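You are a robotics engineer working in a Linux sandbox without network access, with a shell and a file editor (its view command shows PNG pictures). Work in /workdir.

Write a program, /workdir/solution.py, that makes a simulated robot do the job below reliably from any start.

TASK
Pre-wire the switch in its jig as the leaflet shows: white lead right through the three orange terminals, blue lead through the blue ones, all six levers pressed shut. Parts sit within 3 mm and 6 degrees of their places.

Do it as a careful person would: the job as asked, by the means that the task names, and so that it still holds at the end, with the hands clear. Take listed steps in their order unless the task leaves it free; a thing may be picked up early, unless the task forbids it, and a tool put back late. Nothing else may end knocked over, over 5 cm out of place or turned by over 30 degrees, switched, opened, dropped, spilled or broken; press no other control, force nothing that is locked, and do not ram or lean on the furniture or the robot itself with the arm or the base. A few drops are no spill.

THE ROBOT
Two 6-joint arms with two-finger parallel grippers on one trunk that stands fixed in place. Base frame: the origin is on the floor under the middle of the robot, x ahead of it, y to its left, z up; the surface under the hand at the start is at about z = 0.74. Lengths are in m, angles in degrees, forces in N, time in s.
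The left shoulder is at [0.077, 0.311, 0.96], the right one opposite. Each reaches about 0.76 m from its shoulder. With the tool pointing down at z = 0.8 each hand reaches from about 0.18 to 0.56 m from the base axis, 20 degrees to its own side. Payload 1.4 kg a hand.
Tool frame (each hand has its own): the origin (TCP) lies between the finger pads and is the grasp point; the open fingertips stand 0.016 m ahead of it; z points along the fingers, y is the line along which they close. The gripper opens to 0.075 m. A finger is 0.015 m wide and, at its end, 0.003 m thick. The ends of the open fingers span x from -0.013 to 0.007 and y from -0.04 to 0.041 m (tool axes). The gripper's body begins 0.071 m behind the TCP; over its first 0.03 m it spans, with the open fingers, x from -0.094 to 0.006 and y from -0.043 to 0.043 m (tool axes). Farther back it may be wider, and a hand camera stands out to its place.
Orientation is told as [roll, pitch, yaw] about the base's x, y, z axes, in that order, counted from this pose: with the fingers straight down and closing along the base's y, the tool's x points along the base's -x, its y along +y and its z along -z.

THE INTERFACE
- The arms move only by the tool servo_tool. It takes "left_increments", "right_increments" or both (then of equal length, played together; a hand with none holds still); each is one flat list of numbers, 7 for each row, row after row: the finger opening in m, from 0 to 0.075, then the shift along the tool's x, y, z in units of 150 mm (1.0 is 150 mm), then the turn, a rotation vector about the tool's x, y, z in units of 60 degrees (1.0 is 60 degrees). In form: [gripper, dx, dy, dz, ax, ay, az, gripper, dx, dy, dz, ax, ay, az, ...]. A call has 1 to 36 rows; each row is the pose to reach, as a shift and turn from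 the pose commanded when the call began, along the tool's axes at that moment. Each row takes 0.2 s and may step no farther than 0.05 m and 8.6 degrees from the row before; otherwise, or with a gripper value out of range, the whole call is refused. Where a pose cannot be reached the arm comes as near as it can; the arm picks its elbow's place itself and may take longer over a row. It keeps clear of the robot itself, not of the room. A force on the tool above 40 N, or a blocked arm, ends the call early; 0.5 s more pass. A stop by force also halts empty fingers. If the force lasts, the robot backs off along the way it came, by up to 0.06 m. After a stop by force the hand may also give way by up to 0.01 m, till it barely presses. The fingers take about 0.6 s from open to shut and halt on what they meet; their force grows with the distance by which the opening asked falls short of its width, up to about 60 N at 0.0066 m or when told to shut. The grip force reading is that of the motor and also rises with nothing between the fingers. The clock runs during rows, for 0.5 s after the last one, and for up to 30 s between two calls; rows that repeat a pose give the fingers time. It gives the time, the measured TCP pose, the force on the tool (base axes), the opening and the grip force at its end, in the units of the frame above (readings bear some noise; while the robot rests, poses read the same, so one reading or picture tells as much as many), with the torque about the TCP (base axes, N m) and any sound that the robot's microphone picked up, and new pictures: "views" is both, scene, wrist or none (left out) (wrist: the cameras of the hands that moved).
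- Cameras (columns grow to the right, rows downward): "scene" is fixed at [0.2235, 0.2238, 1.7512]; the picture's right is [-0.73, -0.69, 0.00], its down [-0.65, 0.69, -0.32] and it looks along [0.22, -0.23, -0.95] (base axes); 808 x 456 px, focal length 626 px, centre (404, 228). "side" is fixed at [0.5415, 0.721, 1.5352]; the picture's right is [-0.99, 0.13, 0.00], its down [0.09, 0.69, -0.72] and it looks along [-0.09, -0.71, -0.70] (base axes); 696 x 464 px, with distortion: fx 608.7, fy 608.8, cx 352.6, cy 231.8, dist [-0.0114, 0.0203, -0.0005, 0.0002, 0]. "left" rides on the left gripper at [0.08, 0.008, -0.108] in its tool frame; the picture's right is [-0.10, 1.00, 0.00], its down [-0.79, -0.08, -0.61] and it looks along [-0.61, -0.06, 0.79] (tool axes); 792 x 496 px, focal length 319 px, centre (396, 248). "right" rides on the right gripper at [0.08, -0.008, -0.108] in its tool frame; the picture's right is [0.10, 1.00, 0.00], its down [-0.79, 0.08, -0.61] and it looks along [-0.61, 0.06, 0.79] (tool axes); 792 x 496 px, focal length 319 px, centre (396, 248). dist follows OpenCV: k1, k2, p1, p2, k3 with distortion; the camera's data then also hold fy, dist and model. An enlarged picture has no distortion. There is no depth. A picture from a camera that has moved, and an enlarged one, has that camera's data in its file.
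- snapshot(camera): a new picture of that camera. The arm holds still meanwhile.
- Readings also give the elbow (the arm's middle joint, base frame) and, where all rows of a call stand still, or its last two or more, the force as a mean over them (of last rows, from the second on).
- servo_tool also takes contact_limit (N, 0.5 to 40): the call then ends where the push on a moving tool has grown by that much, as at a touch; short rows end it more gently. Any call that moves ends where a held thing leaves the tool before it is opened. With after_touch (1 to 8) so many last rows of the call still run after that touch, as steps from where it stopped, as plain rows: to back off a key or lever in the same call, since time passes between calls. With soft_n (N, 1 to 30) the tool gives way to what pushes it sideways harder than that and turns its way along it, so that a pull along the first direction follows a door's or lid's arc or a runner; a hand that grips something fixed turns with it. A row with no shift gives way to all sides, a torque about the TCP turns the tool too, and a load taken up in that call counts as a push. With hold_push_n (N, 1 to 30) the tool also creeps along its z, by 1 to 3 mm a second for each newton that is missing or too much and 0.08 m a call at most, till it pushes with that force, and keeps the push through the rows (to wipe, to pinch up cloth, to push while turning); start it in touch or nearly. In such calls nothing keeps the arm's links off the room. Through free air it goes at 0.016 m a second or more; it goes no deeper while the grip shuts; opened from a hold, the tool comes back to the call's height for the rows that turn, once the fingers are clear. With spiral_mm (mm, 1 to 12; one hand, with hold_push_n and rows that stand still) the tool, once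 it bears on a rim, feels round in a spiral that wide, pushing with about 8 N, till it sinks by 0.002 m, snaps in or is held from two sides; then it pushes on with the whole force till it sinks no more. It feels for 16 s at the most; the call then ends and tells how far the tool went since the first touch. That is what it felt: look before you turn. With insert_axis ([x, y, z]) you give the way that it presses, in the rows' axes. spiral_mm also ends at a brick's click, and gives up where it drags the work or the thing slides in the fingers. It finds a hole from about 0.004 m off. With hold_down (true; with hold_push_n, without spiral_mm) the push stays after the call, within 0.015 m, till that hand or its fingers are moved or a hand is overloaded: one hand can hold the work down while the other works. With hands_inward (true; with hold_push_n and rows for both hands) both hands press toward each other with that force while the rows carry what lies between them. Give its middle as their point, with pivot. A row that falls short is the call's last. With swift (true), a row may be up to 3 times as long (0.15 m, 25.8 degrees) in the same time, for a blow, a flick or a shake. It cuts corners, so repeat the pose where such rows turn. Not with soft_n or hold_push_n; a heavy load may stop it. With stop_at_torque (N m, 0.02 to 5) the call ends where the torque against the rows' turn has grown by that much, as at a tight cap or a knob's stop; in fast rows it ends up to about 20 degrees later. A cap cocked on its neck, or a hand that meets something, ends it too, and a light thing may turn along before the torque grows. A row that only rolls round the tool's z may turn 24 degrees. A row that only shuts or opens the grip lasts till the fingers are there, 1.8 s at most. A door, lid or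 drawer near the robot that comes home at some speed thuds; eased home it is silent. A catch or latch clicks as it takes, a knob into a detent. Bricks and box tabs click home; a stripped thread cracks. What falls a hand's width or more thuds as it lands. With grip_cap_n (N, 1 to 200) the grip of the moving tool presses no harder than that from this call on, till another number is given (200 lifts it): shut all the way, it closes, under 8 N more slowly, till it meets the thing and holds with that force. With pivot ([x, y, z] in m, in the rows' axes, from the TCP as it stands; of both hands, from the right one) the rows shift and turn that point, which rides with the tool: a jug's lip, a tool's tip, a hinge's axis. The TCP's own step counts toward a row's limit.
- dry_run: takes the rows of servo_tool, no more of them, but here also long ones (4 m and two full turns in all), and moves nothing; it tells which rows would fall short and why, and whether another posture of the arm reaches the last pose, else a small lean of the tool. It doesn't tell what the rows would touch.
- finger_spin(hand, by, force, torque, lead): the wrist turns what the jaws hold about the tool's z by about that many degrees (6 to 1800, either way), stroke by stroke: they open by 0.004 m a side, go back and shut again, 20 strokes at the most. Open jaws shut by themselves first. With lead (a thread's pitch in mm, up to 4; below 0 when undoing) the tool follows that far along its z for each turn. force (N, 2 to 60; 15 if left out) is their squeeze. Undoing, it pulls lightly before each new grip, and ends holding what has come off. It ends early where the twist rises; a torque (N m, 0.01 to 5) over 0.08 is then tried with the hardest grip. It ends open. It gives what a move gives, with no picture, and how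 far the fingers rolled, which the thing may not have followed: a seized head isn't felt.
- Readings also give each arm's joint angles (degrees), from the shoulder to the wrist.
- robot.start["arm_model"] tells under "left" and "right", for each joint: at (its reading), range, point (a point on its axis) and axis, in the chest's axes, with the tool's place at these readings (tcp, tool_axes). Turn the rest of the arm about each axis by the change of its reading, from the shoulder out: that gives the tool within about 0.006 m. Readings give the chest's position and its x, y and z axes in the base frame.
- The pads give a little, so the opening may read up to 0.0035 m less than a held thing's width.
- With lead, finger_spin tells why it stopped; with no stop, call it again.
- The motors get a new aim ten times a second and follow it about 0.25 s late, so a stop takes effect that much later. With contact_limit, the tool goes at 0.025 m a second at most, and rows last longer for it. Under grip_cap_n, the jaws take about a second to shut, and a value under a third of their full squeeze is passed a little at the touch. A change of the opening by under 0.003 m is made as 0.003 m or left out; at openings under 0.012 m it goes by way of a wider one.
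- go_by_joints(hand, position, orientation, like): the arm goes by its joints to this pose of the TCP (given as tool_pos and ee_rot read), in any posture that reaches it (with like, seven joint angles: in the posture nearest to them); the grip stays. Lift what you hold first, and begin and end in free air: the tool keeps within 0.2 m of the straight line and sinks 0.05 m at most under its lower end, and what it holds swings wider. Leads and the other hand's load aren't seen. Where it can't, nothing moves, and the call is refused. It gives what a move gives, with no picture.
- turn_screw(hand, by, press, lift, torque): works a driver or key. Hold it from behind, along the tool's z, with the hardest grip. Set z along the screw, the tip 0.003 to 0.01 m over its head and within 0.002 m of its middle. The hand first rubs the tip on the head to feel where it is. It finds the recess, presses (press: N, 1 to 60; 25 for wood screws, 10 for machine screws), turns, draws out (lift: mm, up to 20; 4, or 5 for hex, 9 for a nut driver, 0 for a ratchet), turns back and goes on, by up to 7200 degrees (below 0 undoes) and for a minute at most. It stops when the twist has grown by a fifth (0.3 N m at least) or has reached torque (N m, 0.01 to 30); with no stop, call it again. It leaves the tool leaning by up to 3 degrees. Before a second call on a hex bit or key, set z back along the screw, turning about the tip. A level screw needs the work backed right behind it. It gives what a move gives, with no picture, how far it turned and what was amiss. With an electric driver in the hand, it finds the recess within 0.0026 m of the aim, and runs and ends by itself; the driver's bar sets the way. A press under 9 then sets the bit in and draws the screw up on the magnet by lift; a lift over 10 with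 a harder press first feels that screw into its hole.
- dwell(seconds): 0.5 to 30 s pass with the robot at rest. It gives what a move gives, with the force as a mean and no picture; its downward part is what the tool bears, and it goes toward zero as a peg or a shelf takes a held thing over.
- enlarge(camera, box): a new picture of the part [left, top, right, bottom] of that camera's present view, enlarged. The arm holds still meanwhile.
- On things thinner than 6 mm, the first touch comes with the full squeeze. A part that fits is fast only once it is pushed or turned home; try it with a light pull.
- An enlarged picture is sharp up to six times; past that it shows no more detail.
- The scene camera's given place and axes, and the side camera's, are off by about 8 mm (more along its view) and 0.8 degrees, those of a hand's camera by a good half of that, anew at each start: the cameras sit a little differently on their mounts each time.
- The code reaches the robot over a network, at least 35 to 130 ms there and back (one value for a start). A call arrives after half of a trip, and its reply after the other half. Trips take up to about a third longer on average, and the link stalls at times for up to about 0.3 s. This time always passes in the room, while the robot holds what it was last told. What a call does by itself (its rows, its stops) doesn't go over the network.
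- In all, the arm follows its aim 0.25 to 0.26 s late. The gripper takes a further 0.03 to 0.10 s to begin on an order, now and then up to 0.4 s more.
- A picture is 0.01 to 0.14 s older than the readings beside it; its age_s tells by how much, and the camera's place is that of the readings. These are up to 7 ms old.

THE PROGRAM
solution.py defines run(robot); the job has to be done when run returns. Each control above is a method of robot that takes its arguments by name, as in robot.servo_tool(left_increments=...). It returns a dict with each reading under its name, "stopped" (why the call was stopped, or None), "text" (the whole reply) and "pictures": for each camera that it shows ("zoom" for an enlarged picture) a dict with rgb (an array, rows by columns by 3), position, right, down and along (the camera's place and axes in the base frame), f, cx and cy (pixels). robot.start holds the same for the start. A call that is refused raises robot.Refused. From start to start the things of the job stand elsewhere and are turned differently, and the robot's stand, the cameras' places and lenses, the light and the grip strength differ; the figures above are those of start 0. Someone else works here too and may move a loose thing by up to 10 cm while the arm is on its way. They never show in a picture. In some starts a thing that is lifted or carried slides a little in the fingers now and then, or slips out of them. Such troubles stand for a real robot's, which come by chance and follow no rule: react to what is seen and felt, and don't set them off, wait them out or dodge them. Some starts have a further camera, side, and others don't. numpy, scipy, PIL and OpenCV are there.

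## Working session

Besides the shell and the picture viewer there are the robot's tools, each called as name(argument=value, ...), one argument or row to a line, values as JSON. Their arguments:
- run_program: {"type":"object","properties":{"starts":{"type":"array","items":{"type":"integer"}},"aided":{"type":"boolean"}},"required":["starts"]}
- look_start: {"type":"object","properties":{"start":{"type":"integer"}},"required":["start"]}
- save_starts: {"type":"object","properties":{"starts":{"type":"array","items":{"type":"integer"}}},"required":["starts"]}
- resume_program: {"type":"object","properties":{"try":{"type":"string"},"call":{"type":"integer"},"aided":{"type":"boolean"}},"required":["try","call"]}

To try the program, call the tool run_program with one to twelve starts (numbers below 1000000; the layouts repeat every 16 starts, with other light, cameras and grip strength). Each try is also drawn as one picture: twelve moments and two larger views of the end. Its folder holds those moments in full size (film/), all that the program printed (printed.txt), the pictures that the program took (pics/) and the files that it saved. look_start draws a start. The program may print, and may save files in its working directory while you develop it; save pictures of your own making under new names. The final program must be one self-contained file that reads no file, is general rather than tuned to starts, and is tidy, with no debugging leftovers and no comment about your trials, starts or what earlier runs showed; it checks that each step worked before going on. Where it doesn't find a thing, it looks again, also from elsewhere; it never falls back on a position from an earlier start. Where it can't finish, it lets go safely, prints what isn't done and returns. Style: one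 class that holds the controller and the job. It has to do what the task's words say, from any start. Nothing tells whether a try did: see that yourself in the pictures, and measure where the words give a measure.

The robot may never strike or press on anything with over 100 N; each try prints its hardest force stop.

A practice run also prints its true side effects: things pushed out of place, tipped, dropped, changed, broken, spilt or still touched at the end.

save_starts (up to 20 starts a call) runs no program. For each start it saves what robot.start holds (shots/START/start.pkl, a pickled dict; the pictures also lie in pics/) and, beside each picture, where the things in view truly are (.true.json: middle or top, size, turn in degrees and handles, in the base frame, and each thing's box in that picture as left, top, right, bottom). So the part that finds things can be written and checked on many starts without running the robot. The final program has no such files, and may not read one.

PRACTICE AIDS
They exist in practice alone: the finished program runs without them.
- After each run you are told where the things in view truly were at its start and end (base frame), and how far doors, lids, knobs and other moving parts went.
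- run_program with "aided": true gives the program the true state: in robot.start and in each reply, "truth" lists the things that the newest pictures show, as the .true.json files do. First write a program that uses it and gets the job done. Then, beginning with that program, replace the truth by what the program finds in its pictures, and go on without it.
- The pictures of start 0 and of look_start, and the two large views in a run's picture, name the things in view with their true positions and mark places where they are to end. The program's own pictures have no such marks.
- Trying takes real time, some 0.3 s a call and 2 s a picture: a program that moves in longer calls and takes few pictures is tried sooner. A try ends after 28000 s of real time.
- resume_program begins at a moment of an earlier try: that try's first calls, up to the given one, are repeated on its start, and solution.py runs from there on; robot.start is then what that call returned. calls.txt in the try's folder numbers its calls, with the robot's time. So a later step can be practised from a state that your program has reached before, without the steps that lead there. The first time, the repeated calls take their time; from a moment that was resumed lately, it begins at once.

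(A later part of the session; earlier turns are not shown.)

```bash
cd /workdir && ls && wc -l src/*.py && cat src/a_geometry.py
```

```text
build.sh
dev
mont.py
pics
runs
shots
solution.py
src
src_v4
start0
  264 src/a_geometry.py
  157 src/b_vision.py
  382 src/c_control.py
  472 src/d_job.py
 1275 total
"""Pre-wires the triple switch: seats it in its jig, threads both leads and shuts the six levers.

Things are found by laying solid models over the pictures. One Kalman filter keeps their poses together with
the errors of the joint readings and of the cameras' mounts. Models are in mm, all else in m and radians.
A model's x points to the dotted end (a lead's: to its tail), its y to the orange side.
"""
from functools import lru_cache, partial
from itertools import product
from types import SimpleNamespace as Record

import cv2
import numpy as np
from numpy.linalg import inv, norm, solve
from scipy.ndimage import binary_closing, binary_dilation, binary_opening, distance_transform_edt, uniform_filter1d
from scipy.spatial import ConvexHull
from scipy.spatial.transform import Rotation

MM, DEG = 0.001, np.pi / 180
BENCH_Z = 0.74
MIDDLE = np.array([0.46, 0, BENCH_Z])   # of the bench's part that the hands reach
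ROUNDS = 24                             # steps and recoveries before the job is given up
HANDS = ('left', 'right')
OTHER = {'left': 'right', 'right': 'left'}
JOINTS = [0, 1, 3, 4, 5, 6]             # the readings list one fixed joint more
WIDE = 0.075                            # full opening of the fingers
SHUT = -0.002                           # the pads give: true opening where it reads 0
TIP = np.array([2, 0, 16]) * MM         # middle of the fingertips in the tool's frame
SIGHT = np.array([-0.4, 0, 0.917])      # a hand camera's line of sight that passes clear of its fingers
LOW_Z, SAFE_Z = BENCH_Z + 0.075, BENCH_Z + 0.135    # the TCP travels this high: with a load over bare bench, and else
CLUTTER_HEIGHT, LEAFLET_LEAN = 0.09, 20 * DEG
ROW_UNITS = np.repeat([0.15, 60 * DEG], 3)
PLAY = np.array([.53, 1.3, .8, .65, .67, .68]) * DEG    # first guess of how far friction holds each joint back
OFFSETS = np.array([.9, .9, .9, 3.5, 2, 2.5]) * DEG     # how far the joint readings may be off
RUN_UP = 1.2 * DEG                      # a joint that has slid this far stops where it is told to
STIFFNESS = np.array([80, 80, 80, 10, 10, 10])      # of the joints, N m a radian
MARGINS = np.array([[8, -8], [8, -8], [33, -8], [7, -7], [8, -8], [7, -7]])     # kept from the joints' limits
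STRAIGHT = 24 * DEG                     # the elbow is never stretched beyond this
DRIFT = 0.1 * DEG                       # change of the joint readings' errors over a radian of travel
DETOUR = 5                              # what setting a thing down for a new grasp costs in planning
PINCH = np.array([3, 0, 12]) * MM       # the point between the pads that holds a lever
HOLD_DOWN = 13 * np.array([0, -.37, -.93])      # N on an orange lever that keep the switch flat in its jig
LOOSE = ('switch', 'white', 'blue')
THINGS = ('jig', 'rack', *LOOSE)
JAWS = {'switch': (0.04, WIDE), 'white': (0.001, 0.016), 'blue': (0.001, 0.016)}     # least opening in a hold, opening before
CELLS = {'jig': 2 * MM, 'rack': 2 * MM, 'switch': 2 * MM, 'white': MM, 'blue': MM}       # grain of the search
SEAT, NOTCH = 18 * MM, 25 * MM          # heights of the switch in the jig and of the leads in the rack
REST = {'switch': 0, 'white': 1.6 * MM, 'blue': 1.6 * MM}       # their heights on the bare bench
HOME, STROKE = (31, 11, 22.5), 54.4     # in the switch: where a lead's middle ends, and how deep its tip then is
ENTERED, THROUGH = 7, 52                # depths (mm) at which a lead's tip is in the first terminal, and through the last
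AIMS = ((0, .3), (0, .8), (.7, .3), (-.7, .3), (0, -.3), (0, 1.3))      # mm beside and above a mouth's axis, in turn
FIT_NOISE = np.repeat([0.15 * MM, 0.12 * DEG], 3)

BENCH, WOOD, PALE, ORANGE, BLUE, COPPER, DARK = range(7)
# For each paint, mean and spread of log(r/g), log(b/g) and log(g), taken against the bench's colour.
PAINTS = np.array([[.01, -.01, -.15, .04, .055, .35], [.39, -.5, -.15, .07, .15, .4], [.11, .05, .2, .04, .05, .3],
                   [.72, -.55, -.4, .13, .22, .35], [-.57, .48, -.15, .22, .2, .35], [.46, -.2, -.03, .17, .12, .35],
                   [.12, .04, -.8, .055, .07, .25]])


# ---------------------------------------------------------------- poses and kinematics

def pose(shift=(0, 0, 0), turn=(0, 0, 0)):
    T = np.eye(4)
    T[:3, :3], T[:3, 3] = cv2.Rodrigues(np.array(turn, float))[0], shift
    return T


def yawed(angle):
    return pose(turn=(0, 0, angle))


def pitched(angle):
    return pose(turn=(0, angle, 0))


def framed(axes, origin):
    """The pose with these three axes, which need not be quite square."""
    return pose(origin, cv2.Rodrigues(np.array(axes, float).T.copy())[0].ravel())


def twist(T):
    return np.r_[T[:3, 3], cv2.Rodrigues(T[:3, :3].copy())[0].ravel()]


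def carry(T, points):
    return np.asarray(points, float) @ T[:3, :3].T + T[:3, 3]


def adjoint(T):
    R = T[:3, :3]
    return np.block([[R, np.cross(T[:3, 3], R.T).T], [np.zeros((3, 3)), R]])


def heading(T):
    return np.arctan2(T[1, 0], T[0, 0])


def apart(A, B):
    """Distance and angle between two poses."""
    d = twist(inv(A) @ B)
    return norm(d[:3]), norm(d[3:])


def raised(T, height):
    return pose((0, 0, height)) @ T


DOWN = pitched(np.pi)                   # the tool's axes when it points down at yaw 0


def forward(arm, q):
    """The tool's pose at the joint angles q, with a point on and the direction of each joint's axis."""
    T, points, axes = arm.stand.T, [], []
    for point, axis, angle in zip(arm.points, arm.axes, q - arm.zero):
        points.append(carry(T, point))
        axes.append(T[:3, :3] @ axis)
        step = pose(turn=axis * angle)
        step[:3, 3] = point - step[:3, :3] @ point
        T = T @ step
    return T @ arm.tool, np.array(points), np.array(axes)


def jacobian(points, axes, at):
    return np.c_[np.cross(axes, at - points), axes].T


def inverse(arm, goal, q):
    """The joint angles near q that bring the tool to goal, or None."""
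    for _ in range(30):
        T, points, axes = forward(arm, q)
        miss = np.r_[goal[:3, 3] - T[:3, 3], twist(goal @ inv(T))[3:]]
        if np.abs(miss).max() < 2e-5:
            return (q + np.pi) % (2 * np.pi) - np.pi
        J = jacobian(points, axes, T[:3, 3])
        step = solve(J.T @ J + 1e-5 * np.eye(6), J.T @ miss)
        q = q + step / max(1, np.abs(step).max() / 0.5)
    return None


def posture(arm, goal):
    """The joint angles for goal, if the arm gets there well within its limits; else None."""
    wrist = carry(inv(arm.stand.T) @ goal, (-0.044, 0, -0.24)) - arm.points[0]
    if norm(wrist) > 0.56:
        return None
    swing = np.arctan2(wrist[1], wrist[0]) - np.arctan2(*(arm.points[3] - arm.points[0])[1::-1])
    q = np.array([arm.zero[0] + swing * arm.axes[0, 2], .6, 1.4, 1, np.pi / 2, 0])
    T, _, axes = forward(arm, q)
    q[5] = np.arctan2(np.cross(T[:3, 1], goal[:3, 1]) @ axes[5], T[:3, 1] @ goal[:3, 1])
    q = inverse(arm, goal, q)
    return q if q is not None and (q > arm.limits[:, 0]).all() and (q < arm.limits[:, 1]).all() else None


# ---------------------------------------------------------------- solid models

def box(xs, ys, zs):
    return np.array(list(product(xs, ys, zs)), float)


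def peg(x, y, radius, zs, sides=16):
    angles = np.arange(sides) * 2 * np.pi / sides
    return np.array([(x + radius * np.cos(a), y + radius * np.sin(a), z) for a in angles for z in zs])


def model(solids, gap=1.5):
    """Faces of the (corners, paint) convex solids, and points along their edges."""
    planes, edge = [], []
    for corners, paint in solids:
        faces = ConvexHull(corners).equations
        faces = faces[np.unique(faces.round(4), axis=0, return_index=True)[1]]
        planes.append(faces * [1, 1, 1, MM])
        on = np.abs(corners @ faces[:, :3].T + faces[:, 3]) < 1e-3
        for i, j in zip(*np.nonzero(np.triu(on.astype(int) @ on.T >= 2, 1))):
            span, normals = corners[j] - corners[i], faces[on[i] & on[j]][:2, :3]
            count, along = int(np.ceil(norm(span) / gap)), span / norm(span)
            edge += [((corners[i] + span * (k + .5) / count) * MM, along, normals, paint) for k in range(count)]
    points, tangents, normals, edge_paints = map(np.array, zip(*edge))
    return Record(planes=planes, corners=[corners * MM for corners, _ in solids], paints=[p for _, p in solids],
                  points=points, tangents=tangents, normals=normals, edge_paints=edge_paints)


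def encloses(shape, points):
    return any((points @ faces[:, :3].T + faces[:, 3] < 0).all(1).any() for faces in shape.planes)


def collides(shape, T, others):
    return any(encloses(shape, carry(inv(T) @ P, other.points)) or encloses(other, carry(inv(P) @ T, shape.points))
               for other, P in others)


LEVER_OPEN, LEVER_LENGTH, PIVOT_Y, PIVOT_Z = 60, 17.6, 4.9, 29
BLOCKS = (-19.5, 0, 19.5)
SIDES = {'white': 1, 'blue': -1}
LEVERS = [(side, x) for side in (1, -1) for x in BLOCKS]


def on_lever(side, x, degrees, points):
    """Points given across, along and above a lever, in the switch's frame."""
    return carry(pose((x, PIVOT_Y, PIVOT_Z), (degrees * DEG, 0, 0)), points) * [1, side, 1]


def lever_solid(side, x, degrees):
    return on_lever(side, x, degrees, box((-5.3, 5.3), (-2, LEVER_LENGTH), (-1.1, 1.3))), ORANGE if side > 0 else BLUE


@lru_cache(None)
def switch_model(angles):
    plate = np.vstack([box((-50, 50), (-16, 16), (4.2, 9.2)), box((-38, 38), (-29, 29), (4.2, 9.2))])
    blocks = [(box((x - 8, x + 8), (-21, 21), (9.2, 27.5)), PALE) for x in BLOCKS]
    return model([(plate, PALE)] + blocks + [lever_solid(*lever, a) for lever, a in zip(LEVERS, angles)])


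@lru_cache(None)
def hand_model(opening):
    """The fingers at this opening (mm) and the gripper's body; only the fingers' ends are true to shape."""
    cuts = [box(xs, ys, [z]) for z, xs, ys in (
        (16, (5.2, -1.9), (0, 1.5)), (15, (7, -4.6), (0, 2.7)), (-2, (7, -19.9), (0, 5.7)),
        (-12, (7, -28.8), (.8, 7.5)), (-28, (7, -43.2), (1.5, 14)), (-71, (7, -94), (3, 22)))]
    pieces = [np.vstack(cuts[a:b]) + [0, opening / 2, 0] for a, b in ((0, 3), (2, 4), (3, 5), (4, 6))]
    body = [box((-94, 7), (-56, 56), (-71, -100)), box((-90, 2), (-45, 45), (-100, -250))]
    hand = model([(V, DARK) for V in [V * [1, side, 1] for V in pieces for side in (1, -1)] + body], 1)
    keep = hand.points[:, 2] > -20 * MM
    for field in ('points', 'tangents', 'normals', 'edge_paints'):
        setattr(hand, field, getattr(hand, field)[keep])
    return hand


def jig_model():
    solids = [(box((-79.6, 79.6), (-51.6, 51.6), (0, 18)), WOOD)]
    solids += [(peg(70, 11 * side, 5.6, (18, 18.2)), paint) for side, paint in ((1, PALE), (-1, BLUE))]
    solids += [(box((52 * end, 61.1 * end), (-13, 13), (18, 30.6)), WOOD) for end in (1, -1)]
    for end, side in product((1, -1), (1, -1)):
        solids += [(peg(70 * end, 42.15 * side, 3.1, (18, 20)), PALE),
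                   (box((20 * end, 37 * end), (32.7 * side, 39 * side), (18, 30.6)), WOOD)]
    return model(solids)


def rack_model():
    solids = [(box((-61.6, 61.6), (-41.5, 41.5), (0, 6)), WOOD)] + [(peg(x, 0, 2.8, (6, 8.2)), PALE) for x in (-12, 12)]
    walls = [((-22, 22), (-16, 16)), ((22, 42), (28, 42)), ((-42, -22), (-42, -28))]
    for xs, (foot, top) in product(((-40, -32), (46, 54)), walls):
        solids.append((np.vstack([box(xs, foot, (6, 23)), box(xs, top, [29])]), WOOD))
    return model(solids)


def lead_model(paint):
    return model([(peg(0, 0, 1.6, (-4, 58), 12)[:, [2, 0, 1]], paint),
                  (peg(0, 0, .95, (-58, -4), 8)[:, [2, 0, 1]], COPPER)], 1)


# Balls (x, y, z, radius) in the tool's frame that enclose the hand above its fingertips, and its camera.
HAND_BALLS = np.array([[-20, 0, -25, 22], [-45, 0, -50, 25], [-72, 28, -85, 28], [-72, -28, -85, 28],
                       [-15, 28, -85, 28], [-15, -28, -85, 28], [-44, 0, -140, 50], [-44, 0, -210, 60],
                       [40, 0, -120, 20], [88, 0, -118, 28]]) * MM


def arm_balls(arm, q):
    T, points, _ = forward(arm, q)
    links = np.vstack([np.linspace(points[1], points[2], 5), np.linspace(points[2], points[3], 6), points[4]])
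    return np.vstack([links, carry(T, HAND_BALLS[:, :3])]), np.r_[np.full(len(links), 0.045), HAND_BALLS[:, 3]]


def gap_between(these, those):
    return (norm(these[0][:, None] - those[0], axis=2) - these[1][:, None] - those[1]).min()
```

```bash
cd /workdir && cat src/b_vision.py
```

```text
# ---------------------------------------------------------------- pictures

def bench_colour(rgb, usual=(112, 130, 118)):
    """The colour of the green bench in this picture, if enough of it shows."""
    some = cv2.blur(rgb, (3, 3))[::3, ::3].reshape(-1, 3) + 4.
    red, blue = np.log(some[:, 0] / some[:, 1]), np.log(some[:, 2] / some[:, 1])
    green = (red + blue < -.14) & (-.45 < red) & (red < -.02) & (-.35 < blue) & (blue < .12) & (some[:, 1] > 50)
    return np.median(some[green], 0) if green.mean() > 0.03 else np.array(usual, float)


def project(view, points):
    local = carry(inv(view.T), points)
    return local[..., :2] / np.maximum(local[..., 2:], 0.01) * view.f + view.centre


def paint_odds(view, rgb):
    """For each colour in rgb, the probability of each paint."""
    logs = np.log((rgb + 4) / view.bench)
    traits = np.stack([logs[..., 0] - logs[..., 1], logs[..., 2] - logs[..., 1], logs[..., 1]], -1)
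    miss = (traits[..., None, :] - PAINTS[:, :3]) / PAINTS[:, 3:]
    odds = (1 + (miss ** 2).sum(-1) / 6) ** -4.5 / PAINTS[:, 3:].prod(1)
    return odds / odds.sum(-1, keepdims=True)


def sample(view, pixels):
    return cv2.remap(view.rgb, pixels.astype(np.float32), None, cv2.INTER_LINEAR, borderMode=cv2.BORDER_REPLICATE)


def cast(things, eye, points):
    """Where (1 is at the point) and on what paint the rays from eye through the points first meet a thing."""
    nearest, paints = np.full(len(points), np.inf), np.full(len(points), BENCH)
    for shape, T in things:
        origin, rays = carry(inv(T), eye), (points - eye) @ T[:3, :3]
        for faces, paint in zip(shape.planes, shape.paints):
            rate = faces[:, :3] @ rays.T
            at = -(faces[:, :3] @ origin + faces[:, 3])[:, None] / np.where(rate == 0, 1e-12, rate)
            enter, leave = np.where(rate < 0, at, -np.inf).max(0), np.where(rate >= 0, at, np.inf).min(0)
            hit = (enter < leave) & (enter > 0) & (enter < nearest)
            nearest[hit], paints[hit] = enter[hit], paint
    return nearest, paints


def outline(view, shape, T, others):
    """The edge points of the shape that this view should show between two paints."""
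    eye, points = view.T[:3, 3], carry(T, shape.points)
    rays, pixels, normals = points - eye, project(view, points), shape.normals @ T[:3, :3].T
    rim = np.einsum('nkj,nj->nk', normals, rays).prod(1) < 0
    index = np.nonzero(rim & (pixels > 3).all(1) & (pixels < np.array(view.rgb.shape[1::-1]) - 4).all(1))[0]
    points, rays = points[index], rays[index]
    out = np.cross(rays, shape.tangents[index] @ T[:3, :3].T)
    out *= (np.sign((out * normals[index].sum(1)).sum(1)) / norm(out, axis=1))[:, None]
    things, depth = [(shape, T), *others], norm(rays, axis=1)
    at_inner, inner = cast(things, eye, points - out * 0.01 * MM)
    at_outer, outer = cast(things, eye, points + out * 0.3 * MM)
    keep = (inner == shape.edge_paints[index]) & (inner != outer)
    keep &= (at_inner > 1 - 1.5 * MM / depth) & (at_outer > 1 - 3 * MM / depth)
    across = out[keep] @ view.T[:3, :2]
    return Record(points=shape.points[index[keep]], pixels=pixels[index[keep]], inner=inner[keep], outer=outer[keep],
                  across=across / norm(across, axis=1, keepdims=True))


def match(view, edge, reach):
    """How far across the outline (pixels) the picture shows each of its edges, and how surely (0 to 1)."""
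    steps, rows = np.arange(-reach - 4, reach + 5), np.arange(len(edge.pixels))
    grid = edge.pixels[:, None] + steps[:, None] * edge.across[:, None]
    rgb = sum(sample(view, grid + k * edge.across[:, None, ::-1] * [1.2, -1.2]) for k in (-1, 0, 1)) / 3
    odds = uniform_filter1d(paint_odds(view, rgb), 3, axis=1)
    inner, outer = odds[rows, :, edge.inner], odds[rows, :, edge.outer]
    outer = outer + (1 - inner - outer) * np.where(edge.outer == BENCH, .4, .1)[:, None]
    likely = np.sqrt((inner[:, 1:-7] + .003) * (outer[:, 7:-1] + .003))
    slope = norm(rgb[:, 2:] - rgb[:, :-2], axis=2)
    best = (likely * np.sqrt(slope[:, 3:-3]) * np.exp(-.5 * (steps[4:-4] / reach) ** 2)).argmax(1)
    peak = best + 2 + np.argmax([slope[rows, best + k] for k in (2, 3, 4)], 0)
    before, top, after = (slope[rows, peak + k] for k in (-1, 0, 1))
    nudge = np.clip((before - after) / (2 * np.minimum(before - 2 * top + after, -1e-3)), -.7, .7)
    return steps[peak + 1] + nudge, np.clip(likely[rows, best] * 2 - .3, 0, 1) * np.clip(top / 20, 0, 1)


def fit(view, shape, T, others, spread, start=None):
    """Lays the shape over the picture. T is the expected pose and spread its covariance; start is a better guess."""
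    expected, hold = T, inv(spread)
    scale = view.f / norm(T[:3, 3] - view.T[:3, 3])
    doubt = np.sqrt(np.diag(spread)[:3].max()) + 0.04 * np.sqrt(np.diag(spread)[4:].max())
    reach = np.clip(2.5 * doubt, 3 * MM, 8 * MM) * scale
    if start is not None:
        T, reach = start, 4 * MM * scale
    for reach in [int(r) for r in reach / 2. ** np.arange(5) if r > 4] + [3, 3]:
        edge = outline(view, shape, T, others)
        if len(edge.pixels) < 12:
            return Record(T=expected, share=0, count=0, outlined=False)
        offset, sure = match(view, edge, reach)
        seen = edge.pixels + offset[:, None] * edge.across
        for width in np.maximum(reach / np.array([1, 2, 3, 4]), 1):
            M = inv(view.T) @ T
            local = carry(M, edge.points)
            miss = ((seen - project(view, carry(T, edge.points))) * edge.across).sum(1)
            pull = np.c_[edge.across, -(edge.across * local[:, :2]).sum(1) / local[:, 2]] * view.f / local[:, 2:]
            J = np.c_[pull @ M[:3, :3], np.cross(edge.points, pull @ M[:3, :3])]
            weight = sure / (1 + (miss / width) ** 2) ** 2 / (2 * width) ** 2
            info = J.T @ (J * weight[:, None])
            step = solve(info + hold, J.T @ (weight * miss) - hold @ twist(inv(expected) @ T))
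            T = T @ pose(step[:3], step[3:])
    good = (sure > .3) & (np.abs(miss) < max(1.5, 0.35 * MM * scale))
    return Record(T=T, info=info, share=good.mean(), count=good.sum(), outlined=True)


def guess(view, shape, T, others, spread):
    """Of many poses drawn round T with this covariance, the one whose outline shows best."""
    edge, random = outline(view, shape, T, others), np.random.default_rng(0)
    some, scale = slice(None, None, len(edge.points) // 100 + 1), MM * view.f / norm(T[:3, 3] - view.T[:3, 3])
    odds = cv2.GaussianBlur(paint_odds(view, view.rgb[::2, ::2]).astype(np.float32), (0, 0), max(scale / 3, .5))
    draws = np.zeros((1, 6))
    for shrink in (1, .4, .2, .1):
        draws = np.resize(draws[:30], (3000, 6)) + random.multivariate_normal(np.zeros(6), spread, 3000) * shrink
        points = edge.points[some] @ Rotation.from_rotvec(draws[:, 3:]).as_matrix().transpose(0, 2, 1) + draws[:, None, :3]
        pixels = project(view, carry(T, points)) + np.multiply.outer([-1, 2.5], edge.across[some] * scale)[:, None]
        column, row = np.moveaxis(np.clip(pixels / 2 + .5, 0, np.array(odds.shape[1::-1]) - 1).astype(int), -1, 0)
        inside, outside = odds[row, column, edge.inner[some]]
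        draws = draws[np.argsort((outside - inside).sum(1) + .3 * (draws @ inv(spread) * draws).sum(1))]
    return T @ pose(*draws[0].reshape(2, 3))


def overhead(view, middle, cells, cell):
    """The picture spread on a level grid round middle: the grid's points and the odds of each paint there."""
    x, y = np.meshgrid(*(np.arange(-n, n + 1) * cell for n in cells))
    grid = np.dstack([x, y, 0 * x]) + middle
    pixels = project(view, grid)
    inside = ((pixels > 0) & (pixels < view.rgb.shape[1::-1])).all(-1, keepdims=True)
    return grid, np.where(inside, paint_odds(view, sample(view, pixels)), 1 / len(PAINTS)).astype(np.float32)


def search(view, shape, T, reach, turns, cell=2 * MM, count=3):
    """The poses, slid by up to reach and turned about the vertical from T, where the shape's paints fit best."""
    eye, origin = view.T[:3, 3], T[:3, 3]
    level = np.mean([carry(T, V)[:, 2].max() for V in shape.corners])
    half = int(norm(np.vstack(shape.corners), axis=1).max() / cell * 1.25) + 6
    cells = np.ceil(np.broadcast_to(reach, 2) / cell).astype(int)
    odds = cv2.GaussianBlur(overhead(view, np.r_[origin[:2], level], cells + half, cell)[1], (0, 0), .7)
    poses, scores = [pose(origin) @ yawed(a) @ pose(-origin) @ T for a in turns], []
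    for Q in poses:
        drawn = np.zeros((2 * half + 1,) * 2, np.uint8)
        for V, paint in sorted(zip([carry(Q, V) for V in shape.corners], shape.paints), key=lambda s: s[0][:, 2].max()):
            flat = eye[:2] + (V[:, :2] - eye[:2]) * (level - eye[2]) / (V[:, 2:] - eye[2])
            hull = cv2.convexHull((((flat - origin[:2]) / cell + half) * 16).astype(np.int32))
            cv2.fillConvexPoly(drawn, hull, paint, cv2.LINE_8, 4)
        ring = (cv2.dilate(drawn, np.ones((9, 9))) > 0) & (cv2.dilate(drawn, np.ones((3, 3))) == 0)
        layers = [(odds[..., p].copy(), drawn == p) for p in np.unique(drawn)[1:]] + [(1 - odds[..., shape.paints[0]], ring)]
        means = [cv2.matchTemplate(layer, (mask / mask.sum()).astype(np.float32), cv2.TM_CCORR) for layer, mask in layers]
        scores.append(np.mean(np.log(np.clip(means + means[-1:] * 2, 0, 1) + .02), 0))
    best, turn, found = np.max(scores, 0), np.argmax(scores, 0), []
    for _ in range(count):
        row, column = np.unravel_index(best.argmax(), best.shape)
        found.append(pose(np.r_[(np.array([column, row]) - cells) * cell, 0]) @ poses[turn[row, column]])
        cv2.circle(best, (int(column), int(row)), int(0.02 / cell), -9, -1)
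    return found
```

```bash
cd /workdir && cat src/c_control.py
```

```text
# ---------------------------------------------------------------- the robot and its job

def sigmas(*values):
    """Standard deviations of a pose from three in mm and three in degrees."""
    return np.array(values, float) * np.repeat([MM, DEG], 3)


def read_pose(reading, hand):
    roll, pitch, yaw = np.array(reading[hand + '_ee_rot']) * DEG
    return pose(reading[hand + '_tool_pos']) @ yawed(yaw) @ pitched(pitch) @ pose(turn=(roll, 0, 0)) @ DOWN


def camera_pose(picture):
    return framed([picture['right'], picture['down'], picture['along']], picture['position'])


def fingertips(point, yaw=0, lean=0):
    """The tool's pose with its tips at point (mm); it leans toward its camera's side."""
    return pose(np.array(point) * MM) @ yawed(yaw * DEG) @ pitched(-lean * DEG) @ DOWN @ pose(-TIP)


def backed(T, distance):
    return T @ pose((0, 0, -distance))


class Mishap(Exception):
    """A step did not go as it should."""


class Wiring:
    def __init__(self, robot):
        self.robot = robot
        self.frames, self.covariance, self.known = {}, np.zeros((0, 0)), set()
        self.arms = {hand: self.make_arm(hand) for hand in HANDS}
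        self.lenses = {}
        self.shapes = {'jig': jig_model(), 'rack': rack_model(), 'white': lead_model(PALE), 'blue': lead_model(BLUE)}
        self.levers = dict.fromkeys(LEVERS, LEVER_OPEN)
        self.clutter, self.surveyed = None, False
        for camera in (*HANDS, 'scene'):
            picture = robot.start['pictures'][camera]
            T, parent, doubt = camera_pose(picture), None, sigmas(8, 8, 12, .8, .8, .8)
            if camera in HANDS:
                T, parent, doubt = inv(read_pose(robot.start, camera)) @ T, camera, sigmas(4, 4, 4, .35, .35, .35)
            self.enter(camera + ' camera', parent, T, doubt)
            self.lenses[camera] = Record(f=picture['f'], centre=np.array([picture['cx'], picture['cy']]),
                                         size=np.array(picture['rgb'].shape[1::-1]), bench=bench_colour(picture['rgb']))

    def make_arm(self, hand):
        start = self.robot.start
        self.enter(hand + ' stand', None, np.eye(4), sigmas(14, 10, 6, .45, .65, .3))
        self.enter(hand, hand + ' stand', None, OFFSETS)
        chain, chest = start['arm_model'][hand], framed(start['chest axes'], start['chest position'])
        axes = np.array(chain['axis'])[JOINTS] @ chest[:3, :3].T
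        arm = Record(points=carry(chest, chain['point'])[JOINTS], axes=axes / norm(axes, axis=1, keepdims=True),
                     zero=np.array(chain['at'])[JOINTS] * DEG, tool=chest @ framed(chain['tool_axes'], chain['tcp']),
                     limits=(np.array(chain['range'])[JOINTS] + MARGINS) * DEG, offset=np.zeros(6),
                     stand=self.frames[hand + ' stand'], command=read_pose(start, hand), grip=start[hand + '_gripper_width'],
                     lag=np.c_[np.zeros(6), PLAY], lag_doubt=np.tile(np.eye(2) * (0.3 * DEG) ** 2, (6, 1, 1)))
        arm.q, arm.opening = inverse(arm, arm.command, arm.zero), arm.grip
        return arm

    # ------------------------------------------------------------ what is where

    def enter(self, name, parent, T, doubt):
        """Starts afresh on the pose of name, given in its parent's frame."""
        if name not in self.frames:
            self.frames[name] = Record(slot=slice(len(self.covariance), len(self.covariance) + 6))
            self.covariance = np.pad(self.covariance, (0, 6))
        frame = self.frames[name]
        frame.parent, frame.T = parent, T
        self.covariance[frame.slot] = self.covariance[:, frame.slot] = 0
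        self.loosen(name, doubt)

    def loosen(self, name, doubt):
        slot = self.frames[name].slot
        self.covariance[slot, slot] += np.diag(doubt ** 2)

    def attach(self, name, parent, doubt):
        """From now on name rides with parent."""
        frame, T = self.frames[name], self.where(name)
        change = np.eye(len(self.covariance))
        change[frame.slot] = adjoint(inv(T)) @ (self.sway(name) - self.sway(parent))
        self.covariance = change @ self.covariance @ change.T
        frame.parent, frame.T = parent, inv(self.where(parent)) @ T
        self.loosen(name, doubt)

    def where(self, name):
        if name is None:
            return np.eye(4)
        if name in HANDS:
            return forward(self.arms[name], self.joints(name))[0]
        return self.where(self.frames[name].parent) @ self.frames[name].T

    def joints(self, hand):
        return self.arms[hand].q + self.arms[hand].offset

    def sway(self, name):
        """How the errors that the filter keeps move name, as twists in the base frame."""
        if name is None:
            return np.zeros((6, len(self.covariance)))
        frame = self.frames[name]
        J = self.sway(frame.parent)
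        if name in HANDS:
            J[:, frame.slot] = jacobian(*forward(self.arms[name], self.joints(name))[1:], np.zeros(3))
        else:
            J[:, frame.slot] = adjoint(self.where(name))
        return J

    def shape(self, name):
        if name in HANDS:
            return hand_model(round(self.arms[name].opening / MM, 1))
        return switch_model(tuple(self.levers.values())) if name == 'switch' else self.shapes[name]

    def things(self, but=None):
        return [(self.shape(n), self.where(n)) for n in THINGS if n in self.known and n != but]

    def others(self, name):
        return self.things(name) + [(self.shape(hand), self.where(hand)) for hand in HANDS if hand != name]

    def load(self, hand):
        return next((name for name in LOOSE if name in self.known and self.frames[name].parent == hand), None)

    def slack(self, name):
        """The covariance of what may have happened to name unnoticed: a slide between the pads, or a shift."""
        frame = self.frames[name]
        if frame.parent in HANDS:
            spread = adjoint(inv(frame.T)) * sigmas(4, .2, 4, .3, 8, .3)
            return spread @ spread.T
        if frame.parent == 'switch':
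            return np.diag(sigmas(5, .3, .3, 0, .5, .5) ** 2)
        return np.diag((sigmas(4, 4, 3, 6 * (name == 'switch'), 6, 6) if name in LOOSE else sigmas(3, 3, 3, 1, 1, 1)) ** 2)

    # ------------------------------------------------------------ looking

    def picture(self, camera, about=None, margin=0.015):
        """A new view: the whole, or enlarged round the points about."""
        lens = self.lenses[camera]
        if about is None:
            picture = self.robot.snapshot(camera=camera)['pictures'][camera]
        else:
            plain = Record(T=self.where(camera + ' camera'), f=lens.f, centre=lens.centre)
            pixels = project(plain, about)
            room = np.ptp(pixels, axis=0) + 2 * margin * lens.f / norm(np.mean(about, 0) - plain.T[:3, 3])
            half = lens.size * np.clip((room / lens.size).max(), 1 / 5, 1) / 2
            middle = np.clip((pixels.min(0) + pixels.max(0)) / 2, half, lens.size - half)
            corners = np.r_[middle - half, middle + half].round().astype(int).tolist()
            picture = self.robot.enlarge(camera=camera, box=corners)['pictures']['zoom']
        lens.bench = bench_colour(picture['rgb'], lens.bench)
        return Record(camera=camera + ' camera', T=self.where(camera + ' camera'), bench=lens.bench, f=picture['f'],
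                      centre=np.array([picture['cx'], picture['cy']]) - .5,
                      rgb=cv2.GaussianBlur(picture['rgb'].astype(np.float32), (0, 0), .8))

    def look(self, camera, *names, margin=0.015):
        return self.picture(camera, np.vstack([carry(self.where(n), self.shape(n).points[::5]) for n in names]), margin)

    def doubt(self, camera, name):
        """How the filter's errors show in a camera's fit of name, and the covariance of that fit's error."""
        H = adjoint(inv(self.where(name))) @ (self.sway(name) - self.sway(camera))
        sight = np.r_[self.seen_from(name, camera)[:3, 3], 0, 0, 0] * (0.04 if name in SIDES else 0.006)
        return H, H @ self.covariance @ H.T + np.diag(FIT_NOISE ** 2) + np.outer(sight, sight)

    def measure(self, view, name, starts=(None,), least=0.35):
        """Fits name in the view and, if at least that share of its outline is there, updates the filter."""
        view.T, T, shape, others = self.where(view.camera), self.where(name), self.shape(name), self.others(name)
        spread, slack = self.doubt(view.camera, name)[1], self.slack(name)
        found = max((fit(view, shape, T, others, spread, start) for start in starts), key=lambda f: f.share)
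        if found.share < 0.7 and found.outlined:
            wider = fit(view, shape, T, others, spread + slack, guess(view, shape, T, others, spread + slack))
            found = wider if wider.share > max(found.share + 0.15, 0.5) else found
        self.last_fit = found
        if found.share < least or found.count < 20:
            return False
        miss, slot = twist(inv(T) @ found.T), self.frames[name].slot
        if name in LOOSE and miss @ solve(spread, miss) > 12:
            self.covariance[slot, slot] += slack
        seen, total = inv(view.T) @ found.T, np.zeros(len(self.covariance))
        for _ in range(3):
            H, spread = self.doubt(view.camera, name)
            gain = self.covariance @ H.T @ inv(spread)
            errors = gain @ (twist(self.seen_from(name, view.camera) @ seen) + H @ total) - total
            total += errors
            for key, frame in self.frames.items():
                if key in HANDS:
                    self.arms[key].offset += errors[frame.slot]
                else:
                    frame.T = frame.T @ pose(*errors[frame.slot].reshape(2, 3))
        self.covariance -= gain @ (spread - inv(inv(spread) + found.info)) @ gain.T
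        view.T = self.where(view.camera)
        return True

    def spot(self, view, name, reach=0.04, turn=12):
        """Like measure, for a level thing that may be as far as reach and turn (degrees) from where it is expected."""
        view.T = self.where(view.camera)
        turns = np.arange(-turn, turn + 1, 4) * DEG
        starts = search(view, self.shape(name), self.where(name), reach, turns, CELLS[name], 2)
        return self.measure(view, name, starts, 0.5)

    def seen_from(self, frame, name):
        return inv(self.where(frame)) @ self.where(name)

    # ------------------------------------------------------------ moving

    def note(self, reply):
        for hand, arm in self.arms.items():
            q = inverse(arm, arm.stand.T @ read_pose(reply, hand), arm.q)
            way = np.abs(q - arm.q).sum()
            if way > 0.1 * DEG:
                self.loosen(hand, np.full(6, DRIFT * np.sqrt(way + 0.3)))
            arm.q, arm.opening = q, reply[hand + '_gripper_width'] or SHUT
        self.reading = reply

    def command(self, hand, aims):
        """Sends the poses of these motor angles as rows."""
        arm, rows = self.arms[hand], []
        last = arm.command
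        for aim in aims:
            step = twist(inv(arm.stand.T @ last) @ forward(arm, aim)[0])
            parts = int(max(norm(step[:3]) / 0.045, norm(step[3:]) / (8 * DEG))) + 1
            rows += [last @ pose(step[:3] * k / parts, step[3:] * k / parts) for k in range(1, parts + 1)]
            last = rows[-1]
        while rows:
            turns = [apart(arm.command, T)[1] for T in rows[:36]]
            count = next((k for k, turn in enumerate(turns) if turn > 150 * DEG), len(turns))
            batch, rows = rows[:count], rows[count:]
            numbers = [np.r_[arm.grip, twist(inv(arm.command) @ T) / ROW_UNITS] for T in batch]
            reply = self.robot.servo_tool(**{hand + '_increments': np.ravel(numbers).tolist()})
            self.note(reply)
            arm.command = batch[-1]
            if reply['stopped'] or 'out of reach' in reply['text']:
                arm.command = read_pose(reply, hand)
                raise Mishap(reply['stopped'] or f'the {hand} hand fell short of its path')

    def follow(self, hand, path, free=True):
        """Leads the joints along the path, each motor ahead of its joint by what friction holds it back."""
        arm = self.arms[hand]
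        began, path = self.joints(hand), np.array(path)
        ways = np.clip(np.diff(path, axis=0, prepend=[began]) / (0.05 * DEG), -1, 1)
        aims = path - arm.offset + arm.lag[:, 0]
        ahead = aims + ways * arm.lag[:, 1]
        self.command(hand, [*ahead, ahead[-1], ahead[-1], aims[-1]])
        slid = (np.vstack([began, path])[-8:] - path[-1]) * -ways[-1]
        for k in np.nonzero(free & (slid.max(0) > 0.7 * RUN_UP))[0]:
            H, doubt = np.array([1, ways[-1, k]]), arm.lag_doubt[k] + np.eye(2) * (0.1 * DEG) ** 2
            gain = doubt @ H / (H @ doubt @ H + (0.12 * DEG) ** 2)
            arm.lag[k] = np.clip(arm.lag[k] + gain * (path[-1, k] - self.joints(hand)[k]), (-2 * DEG, 0), 2.5 * DEG)
            arm.lag_doubt[k] = doubt - np.outer(gain, H @ doubt)

    def line(self, hand, goals, pace=0.012, q=None):
        """Joint angles along straight lines from q (or from here) through the goals, pace apart."""
        arm, q, path = self.arms[hand], self.joints(hand) if q is None else q, []
        T = forward(arm, q)[0]
        for goal in goals:
            step = twist(inv(T) @ goal)
            parts = int(max(norm(step[:3]), norm(step[3:]) * 0.2) / pace) + 1
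            for k in range(1, parts + 1):
                nearer = inverse(arm, T @ pose(step[:3] * k / parts, step[3:] * k / parts), q)
                q = q if nearer is None or nearer[2] < STRAIGHT else nearer
                path.append(q)
            T = goal
        return path

    def move(self, hand, goal, pace=0.012, free=True):
        self.follow(hand, self.line(hand, [goal], pace), free)

    def stroke(self, hand, start, goal):
        """Goes to start and runs from there to goal. Joints with little to do get a run-up of their own."""
        back = self.line(hand, [start])
        end = self.line(hand, [goal], q=back[-1])[-1]
        way = end - back[-1]
        extra = np.sign(way) * np.minimum(np.abs(way) - RUN_UP, 0)
        back = back + np.outer(np.linspace(0, 1, len(back) + 1)[1:], extra)
        self.follow(hand, back, False)
        self.follow(hand, np.linspace(back[-1], end, 7)[1:])

    def settle(self, hand, start, goal, frame, within, point=TIP):
        """Repeats a stroke through free air until this point of the hand is within so many mm along the frame's axes."""
        for attempt in range(5):
            miss = (carry(self.where(hand), point) - carry(goal, point)) @ self.where(frame)[:3, :3]
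            if norm(miss / MM / within) < 1 + 0.1 * attempt:
                return
            self.stroke(hand, start, goal)

    def push(self, hand, path, forces, point=TIP):
        """Leads the joints along the path with the motors so far beyond it that this point bears on with these forces."""
        arm, aims, last = self.arms[hand], [], path[0]
        for q, force in zip(path, forces):
            T, points, axes = forward(arm, q)
            give = force @ jacobian(points, axes, carry(T, point))[:3] / STIFFNESS
            ways = np.clip((q - last) / (0.05 * DEG) + np.clip(give / (0.5 * DEG), -1, 1), -1, 1)
            aims.append(q - arm.offset + arm.lag[:, 0] + ways * arm.lag[:, 1] + give)
            last = q
        self.command(hand, aims)

    def path_over(self, hand, goal, height):
        """Joint angles that lead to goal by way of this height."""
        arm, here = self.arms[hand], self.where(hand)
        path = self.line(hand, [raised(here, height - here[2, 3])], 0.02) if here[2, 3] < height else [self.joints(hand)]
        end = posture(arm, goal)
        if end is None:
            raise Mishap(f'the {hand} hand cannot reach where it has to go')
        above = posture(arm, raised(goal, height - goal[2, 3])) if goal[2, 3] < height else None
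        for q in (end,) if above is None else (above, end):
            distance, angle = apart(forward(arm, path[-1])[0], forward(arm, q)[0])
            path += list(np.linspace(path[-1], q, int(max(distance / 0.025, angle / (6 * DEG))) + 2)[1:])
        return path

    def travel(self, hand, goal):
        """Goes to goal over everything on the bench; a load is kept low where the way is free."""
        name, path = self.load(hand), self.path_over(hand, goal, LOW_Z)
        if name is None or not all(self.passes(name, forward(self.arms[hand], q)[0]) for q in path):
            path = self.path_over(hand, goal, SAFE_Z)
        self.follow(hand, path, False)

    def fingers(self, hand, opening):
        arm = self.arms[hand]
        rows = 2 + int(abs(opening - arm.opening) / 0.02)
        arm.grip = opening
        self.note(self.robot.servo_tool(**{hand + '_increments': [opening, 0, 0, 0, 0, 0, 0] * rows}))
        return arm.opening

    def park(self, hand):
        rest = fingertips((240, 450, 930) if hand == 'left' else (265, -300, 930))
        if apart(self.where(hand), rest)[0] > 0.04:
            self.travel(hand, rest)

    # ------------------------------------------------------------ planning

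    def clutter_at(self, points):
        """The distances from these points to any clutter and to the foot of clutter that may be tall."""
        if self.clutter is None:
            return np.ones((2, len(points)))
        cells = ((points[:, :2] - self.clutter.origin) / self.clutter.cell).round().astype(int)
        index = tuple(np.clip(cells[:, ::-1], 0, np.array(self.clutter.low.shape) - 1).T)
        return self.clutter.low[index], self.clutter.tall[index]

    def clearance(self, T):
        """The least gap between a hand at T and the bench, the clutter on it or the wall beyond the rack."""
        centres = carry(T, HAND_BALLS[:, :3])
        height, (low, tall) = centres[:, 2] - BENCH_Z, self.clutter_at(centres)
        gaps = [height + 0.01, np.hypot(low, np.maximum(height - CLUTTER_HEIGHT, 0)),
                tall * np.cos(LEAFLET_LEAN) + height * np.sin(LEAFLET_LEAN)]
        if 'rack' in self.known:
            gaps.append(centres[:, 1] - min(self.where('rack')[1, 3] - 0.22, -0.41))
        return (gaps - HAND_BALLS[:, 3]).min()

    def passes(self, name, T):
        """Whether a hand at T and the thing in it keep clear of all else."""
        shape, P = self.shape(name), raised(T @ self.frames[name].T, -0.008)
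        return (self.clearance(T) > 0.01 and self.clutter_at(carry(P, shape.points))[0].min() > 0.015
                and not collides(shape, P, self.things(name)))

    def strain(self, hand, T):
        """How awkward this pose is for the hand: infinite out of reach, large near obstacles or stretched."""
        q = posture(self.arms[hand], T)
        if q is None:
            return np.inf
        return (max(0, 0.025 - self.clearance(T)) / 0.01) ** 2 + (max(0, 60 * DEG - q[2]) / (20 * DEG)) ** 2

    def face(self, hand, target, bearing, elevation, distance, avoid=()):
        """Points the hand's camera at target from as near this bearing and elevation (degrees) as it can.

        It keeps away from the other arm, also in the postures in avoid that this will take.
        """
        options, avoid = [], [arm_balls(self.arms[OTHER[hand]], q) for q in (self.joints(OTHER[hand]), *avoid)]
        for turn, rise, more in product((0, 15, -15, 30, -30, 50, -50), (0, 10, -10, 20), (0, 0.04, 0.08, 0.12)):
            eye = self.frames[hand + ' camera'].T[:3, 3] + SIGHT * (distance + more)
            T = pose(target) @ yawed((bearing + turn) * DEG) @ pitched((elevation + rise - 66) * DEG) @ DOWN @ pose(-eye)
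            options.append((abs(turn) / 20 + abs(rise) / 10 + more / 0.08, T))
        best = (np.inf, None)
        for cost, T in sorted(options, key=lambda option: option[0]):
            q = posture(self.arms[hand], T) if cost < best[0] and T[2, 3] > BENCH_Z + 0.085 else None
            if q is not None and min(gap_between(arm_balls(self.arms[hand], q), balls) for balls in avoid) > 0.055:
                best = min(best, (cost + self.strain(hand, T), T), key=lambda option: option[0])
        if best[0] < 10:
            self.travel(hand, best[1])
        return best[0] < 10

    def bearing(self, hand, target):
        """The direction (degrees) from the hand's shoulder to target."""
        return np.arctan2(*(target - self.arms[hand].points[0])[1::-1]) / DEG
```

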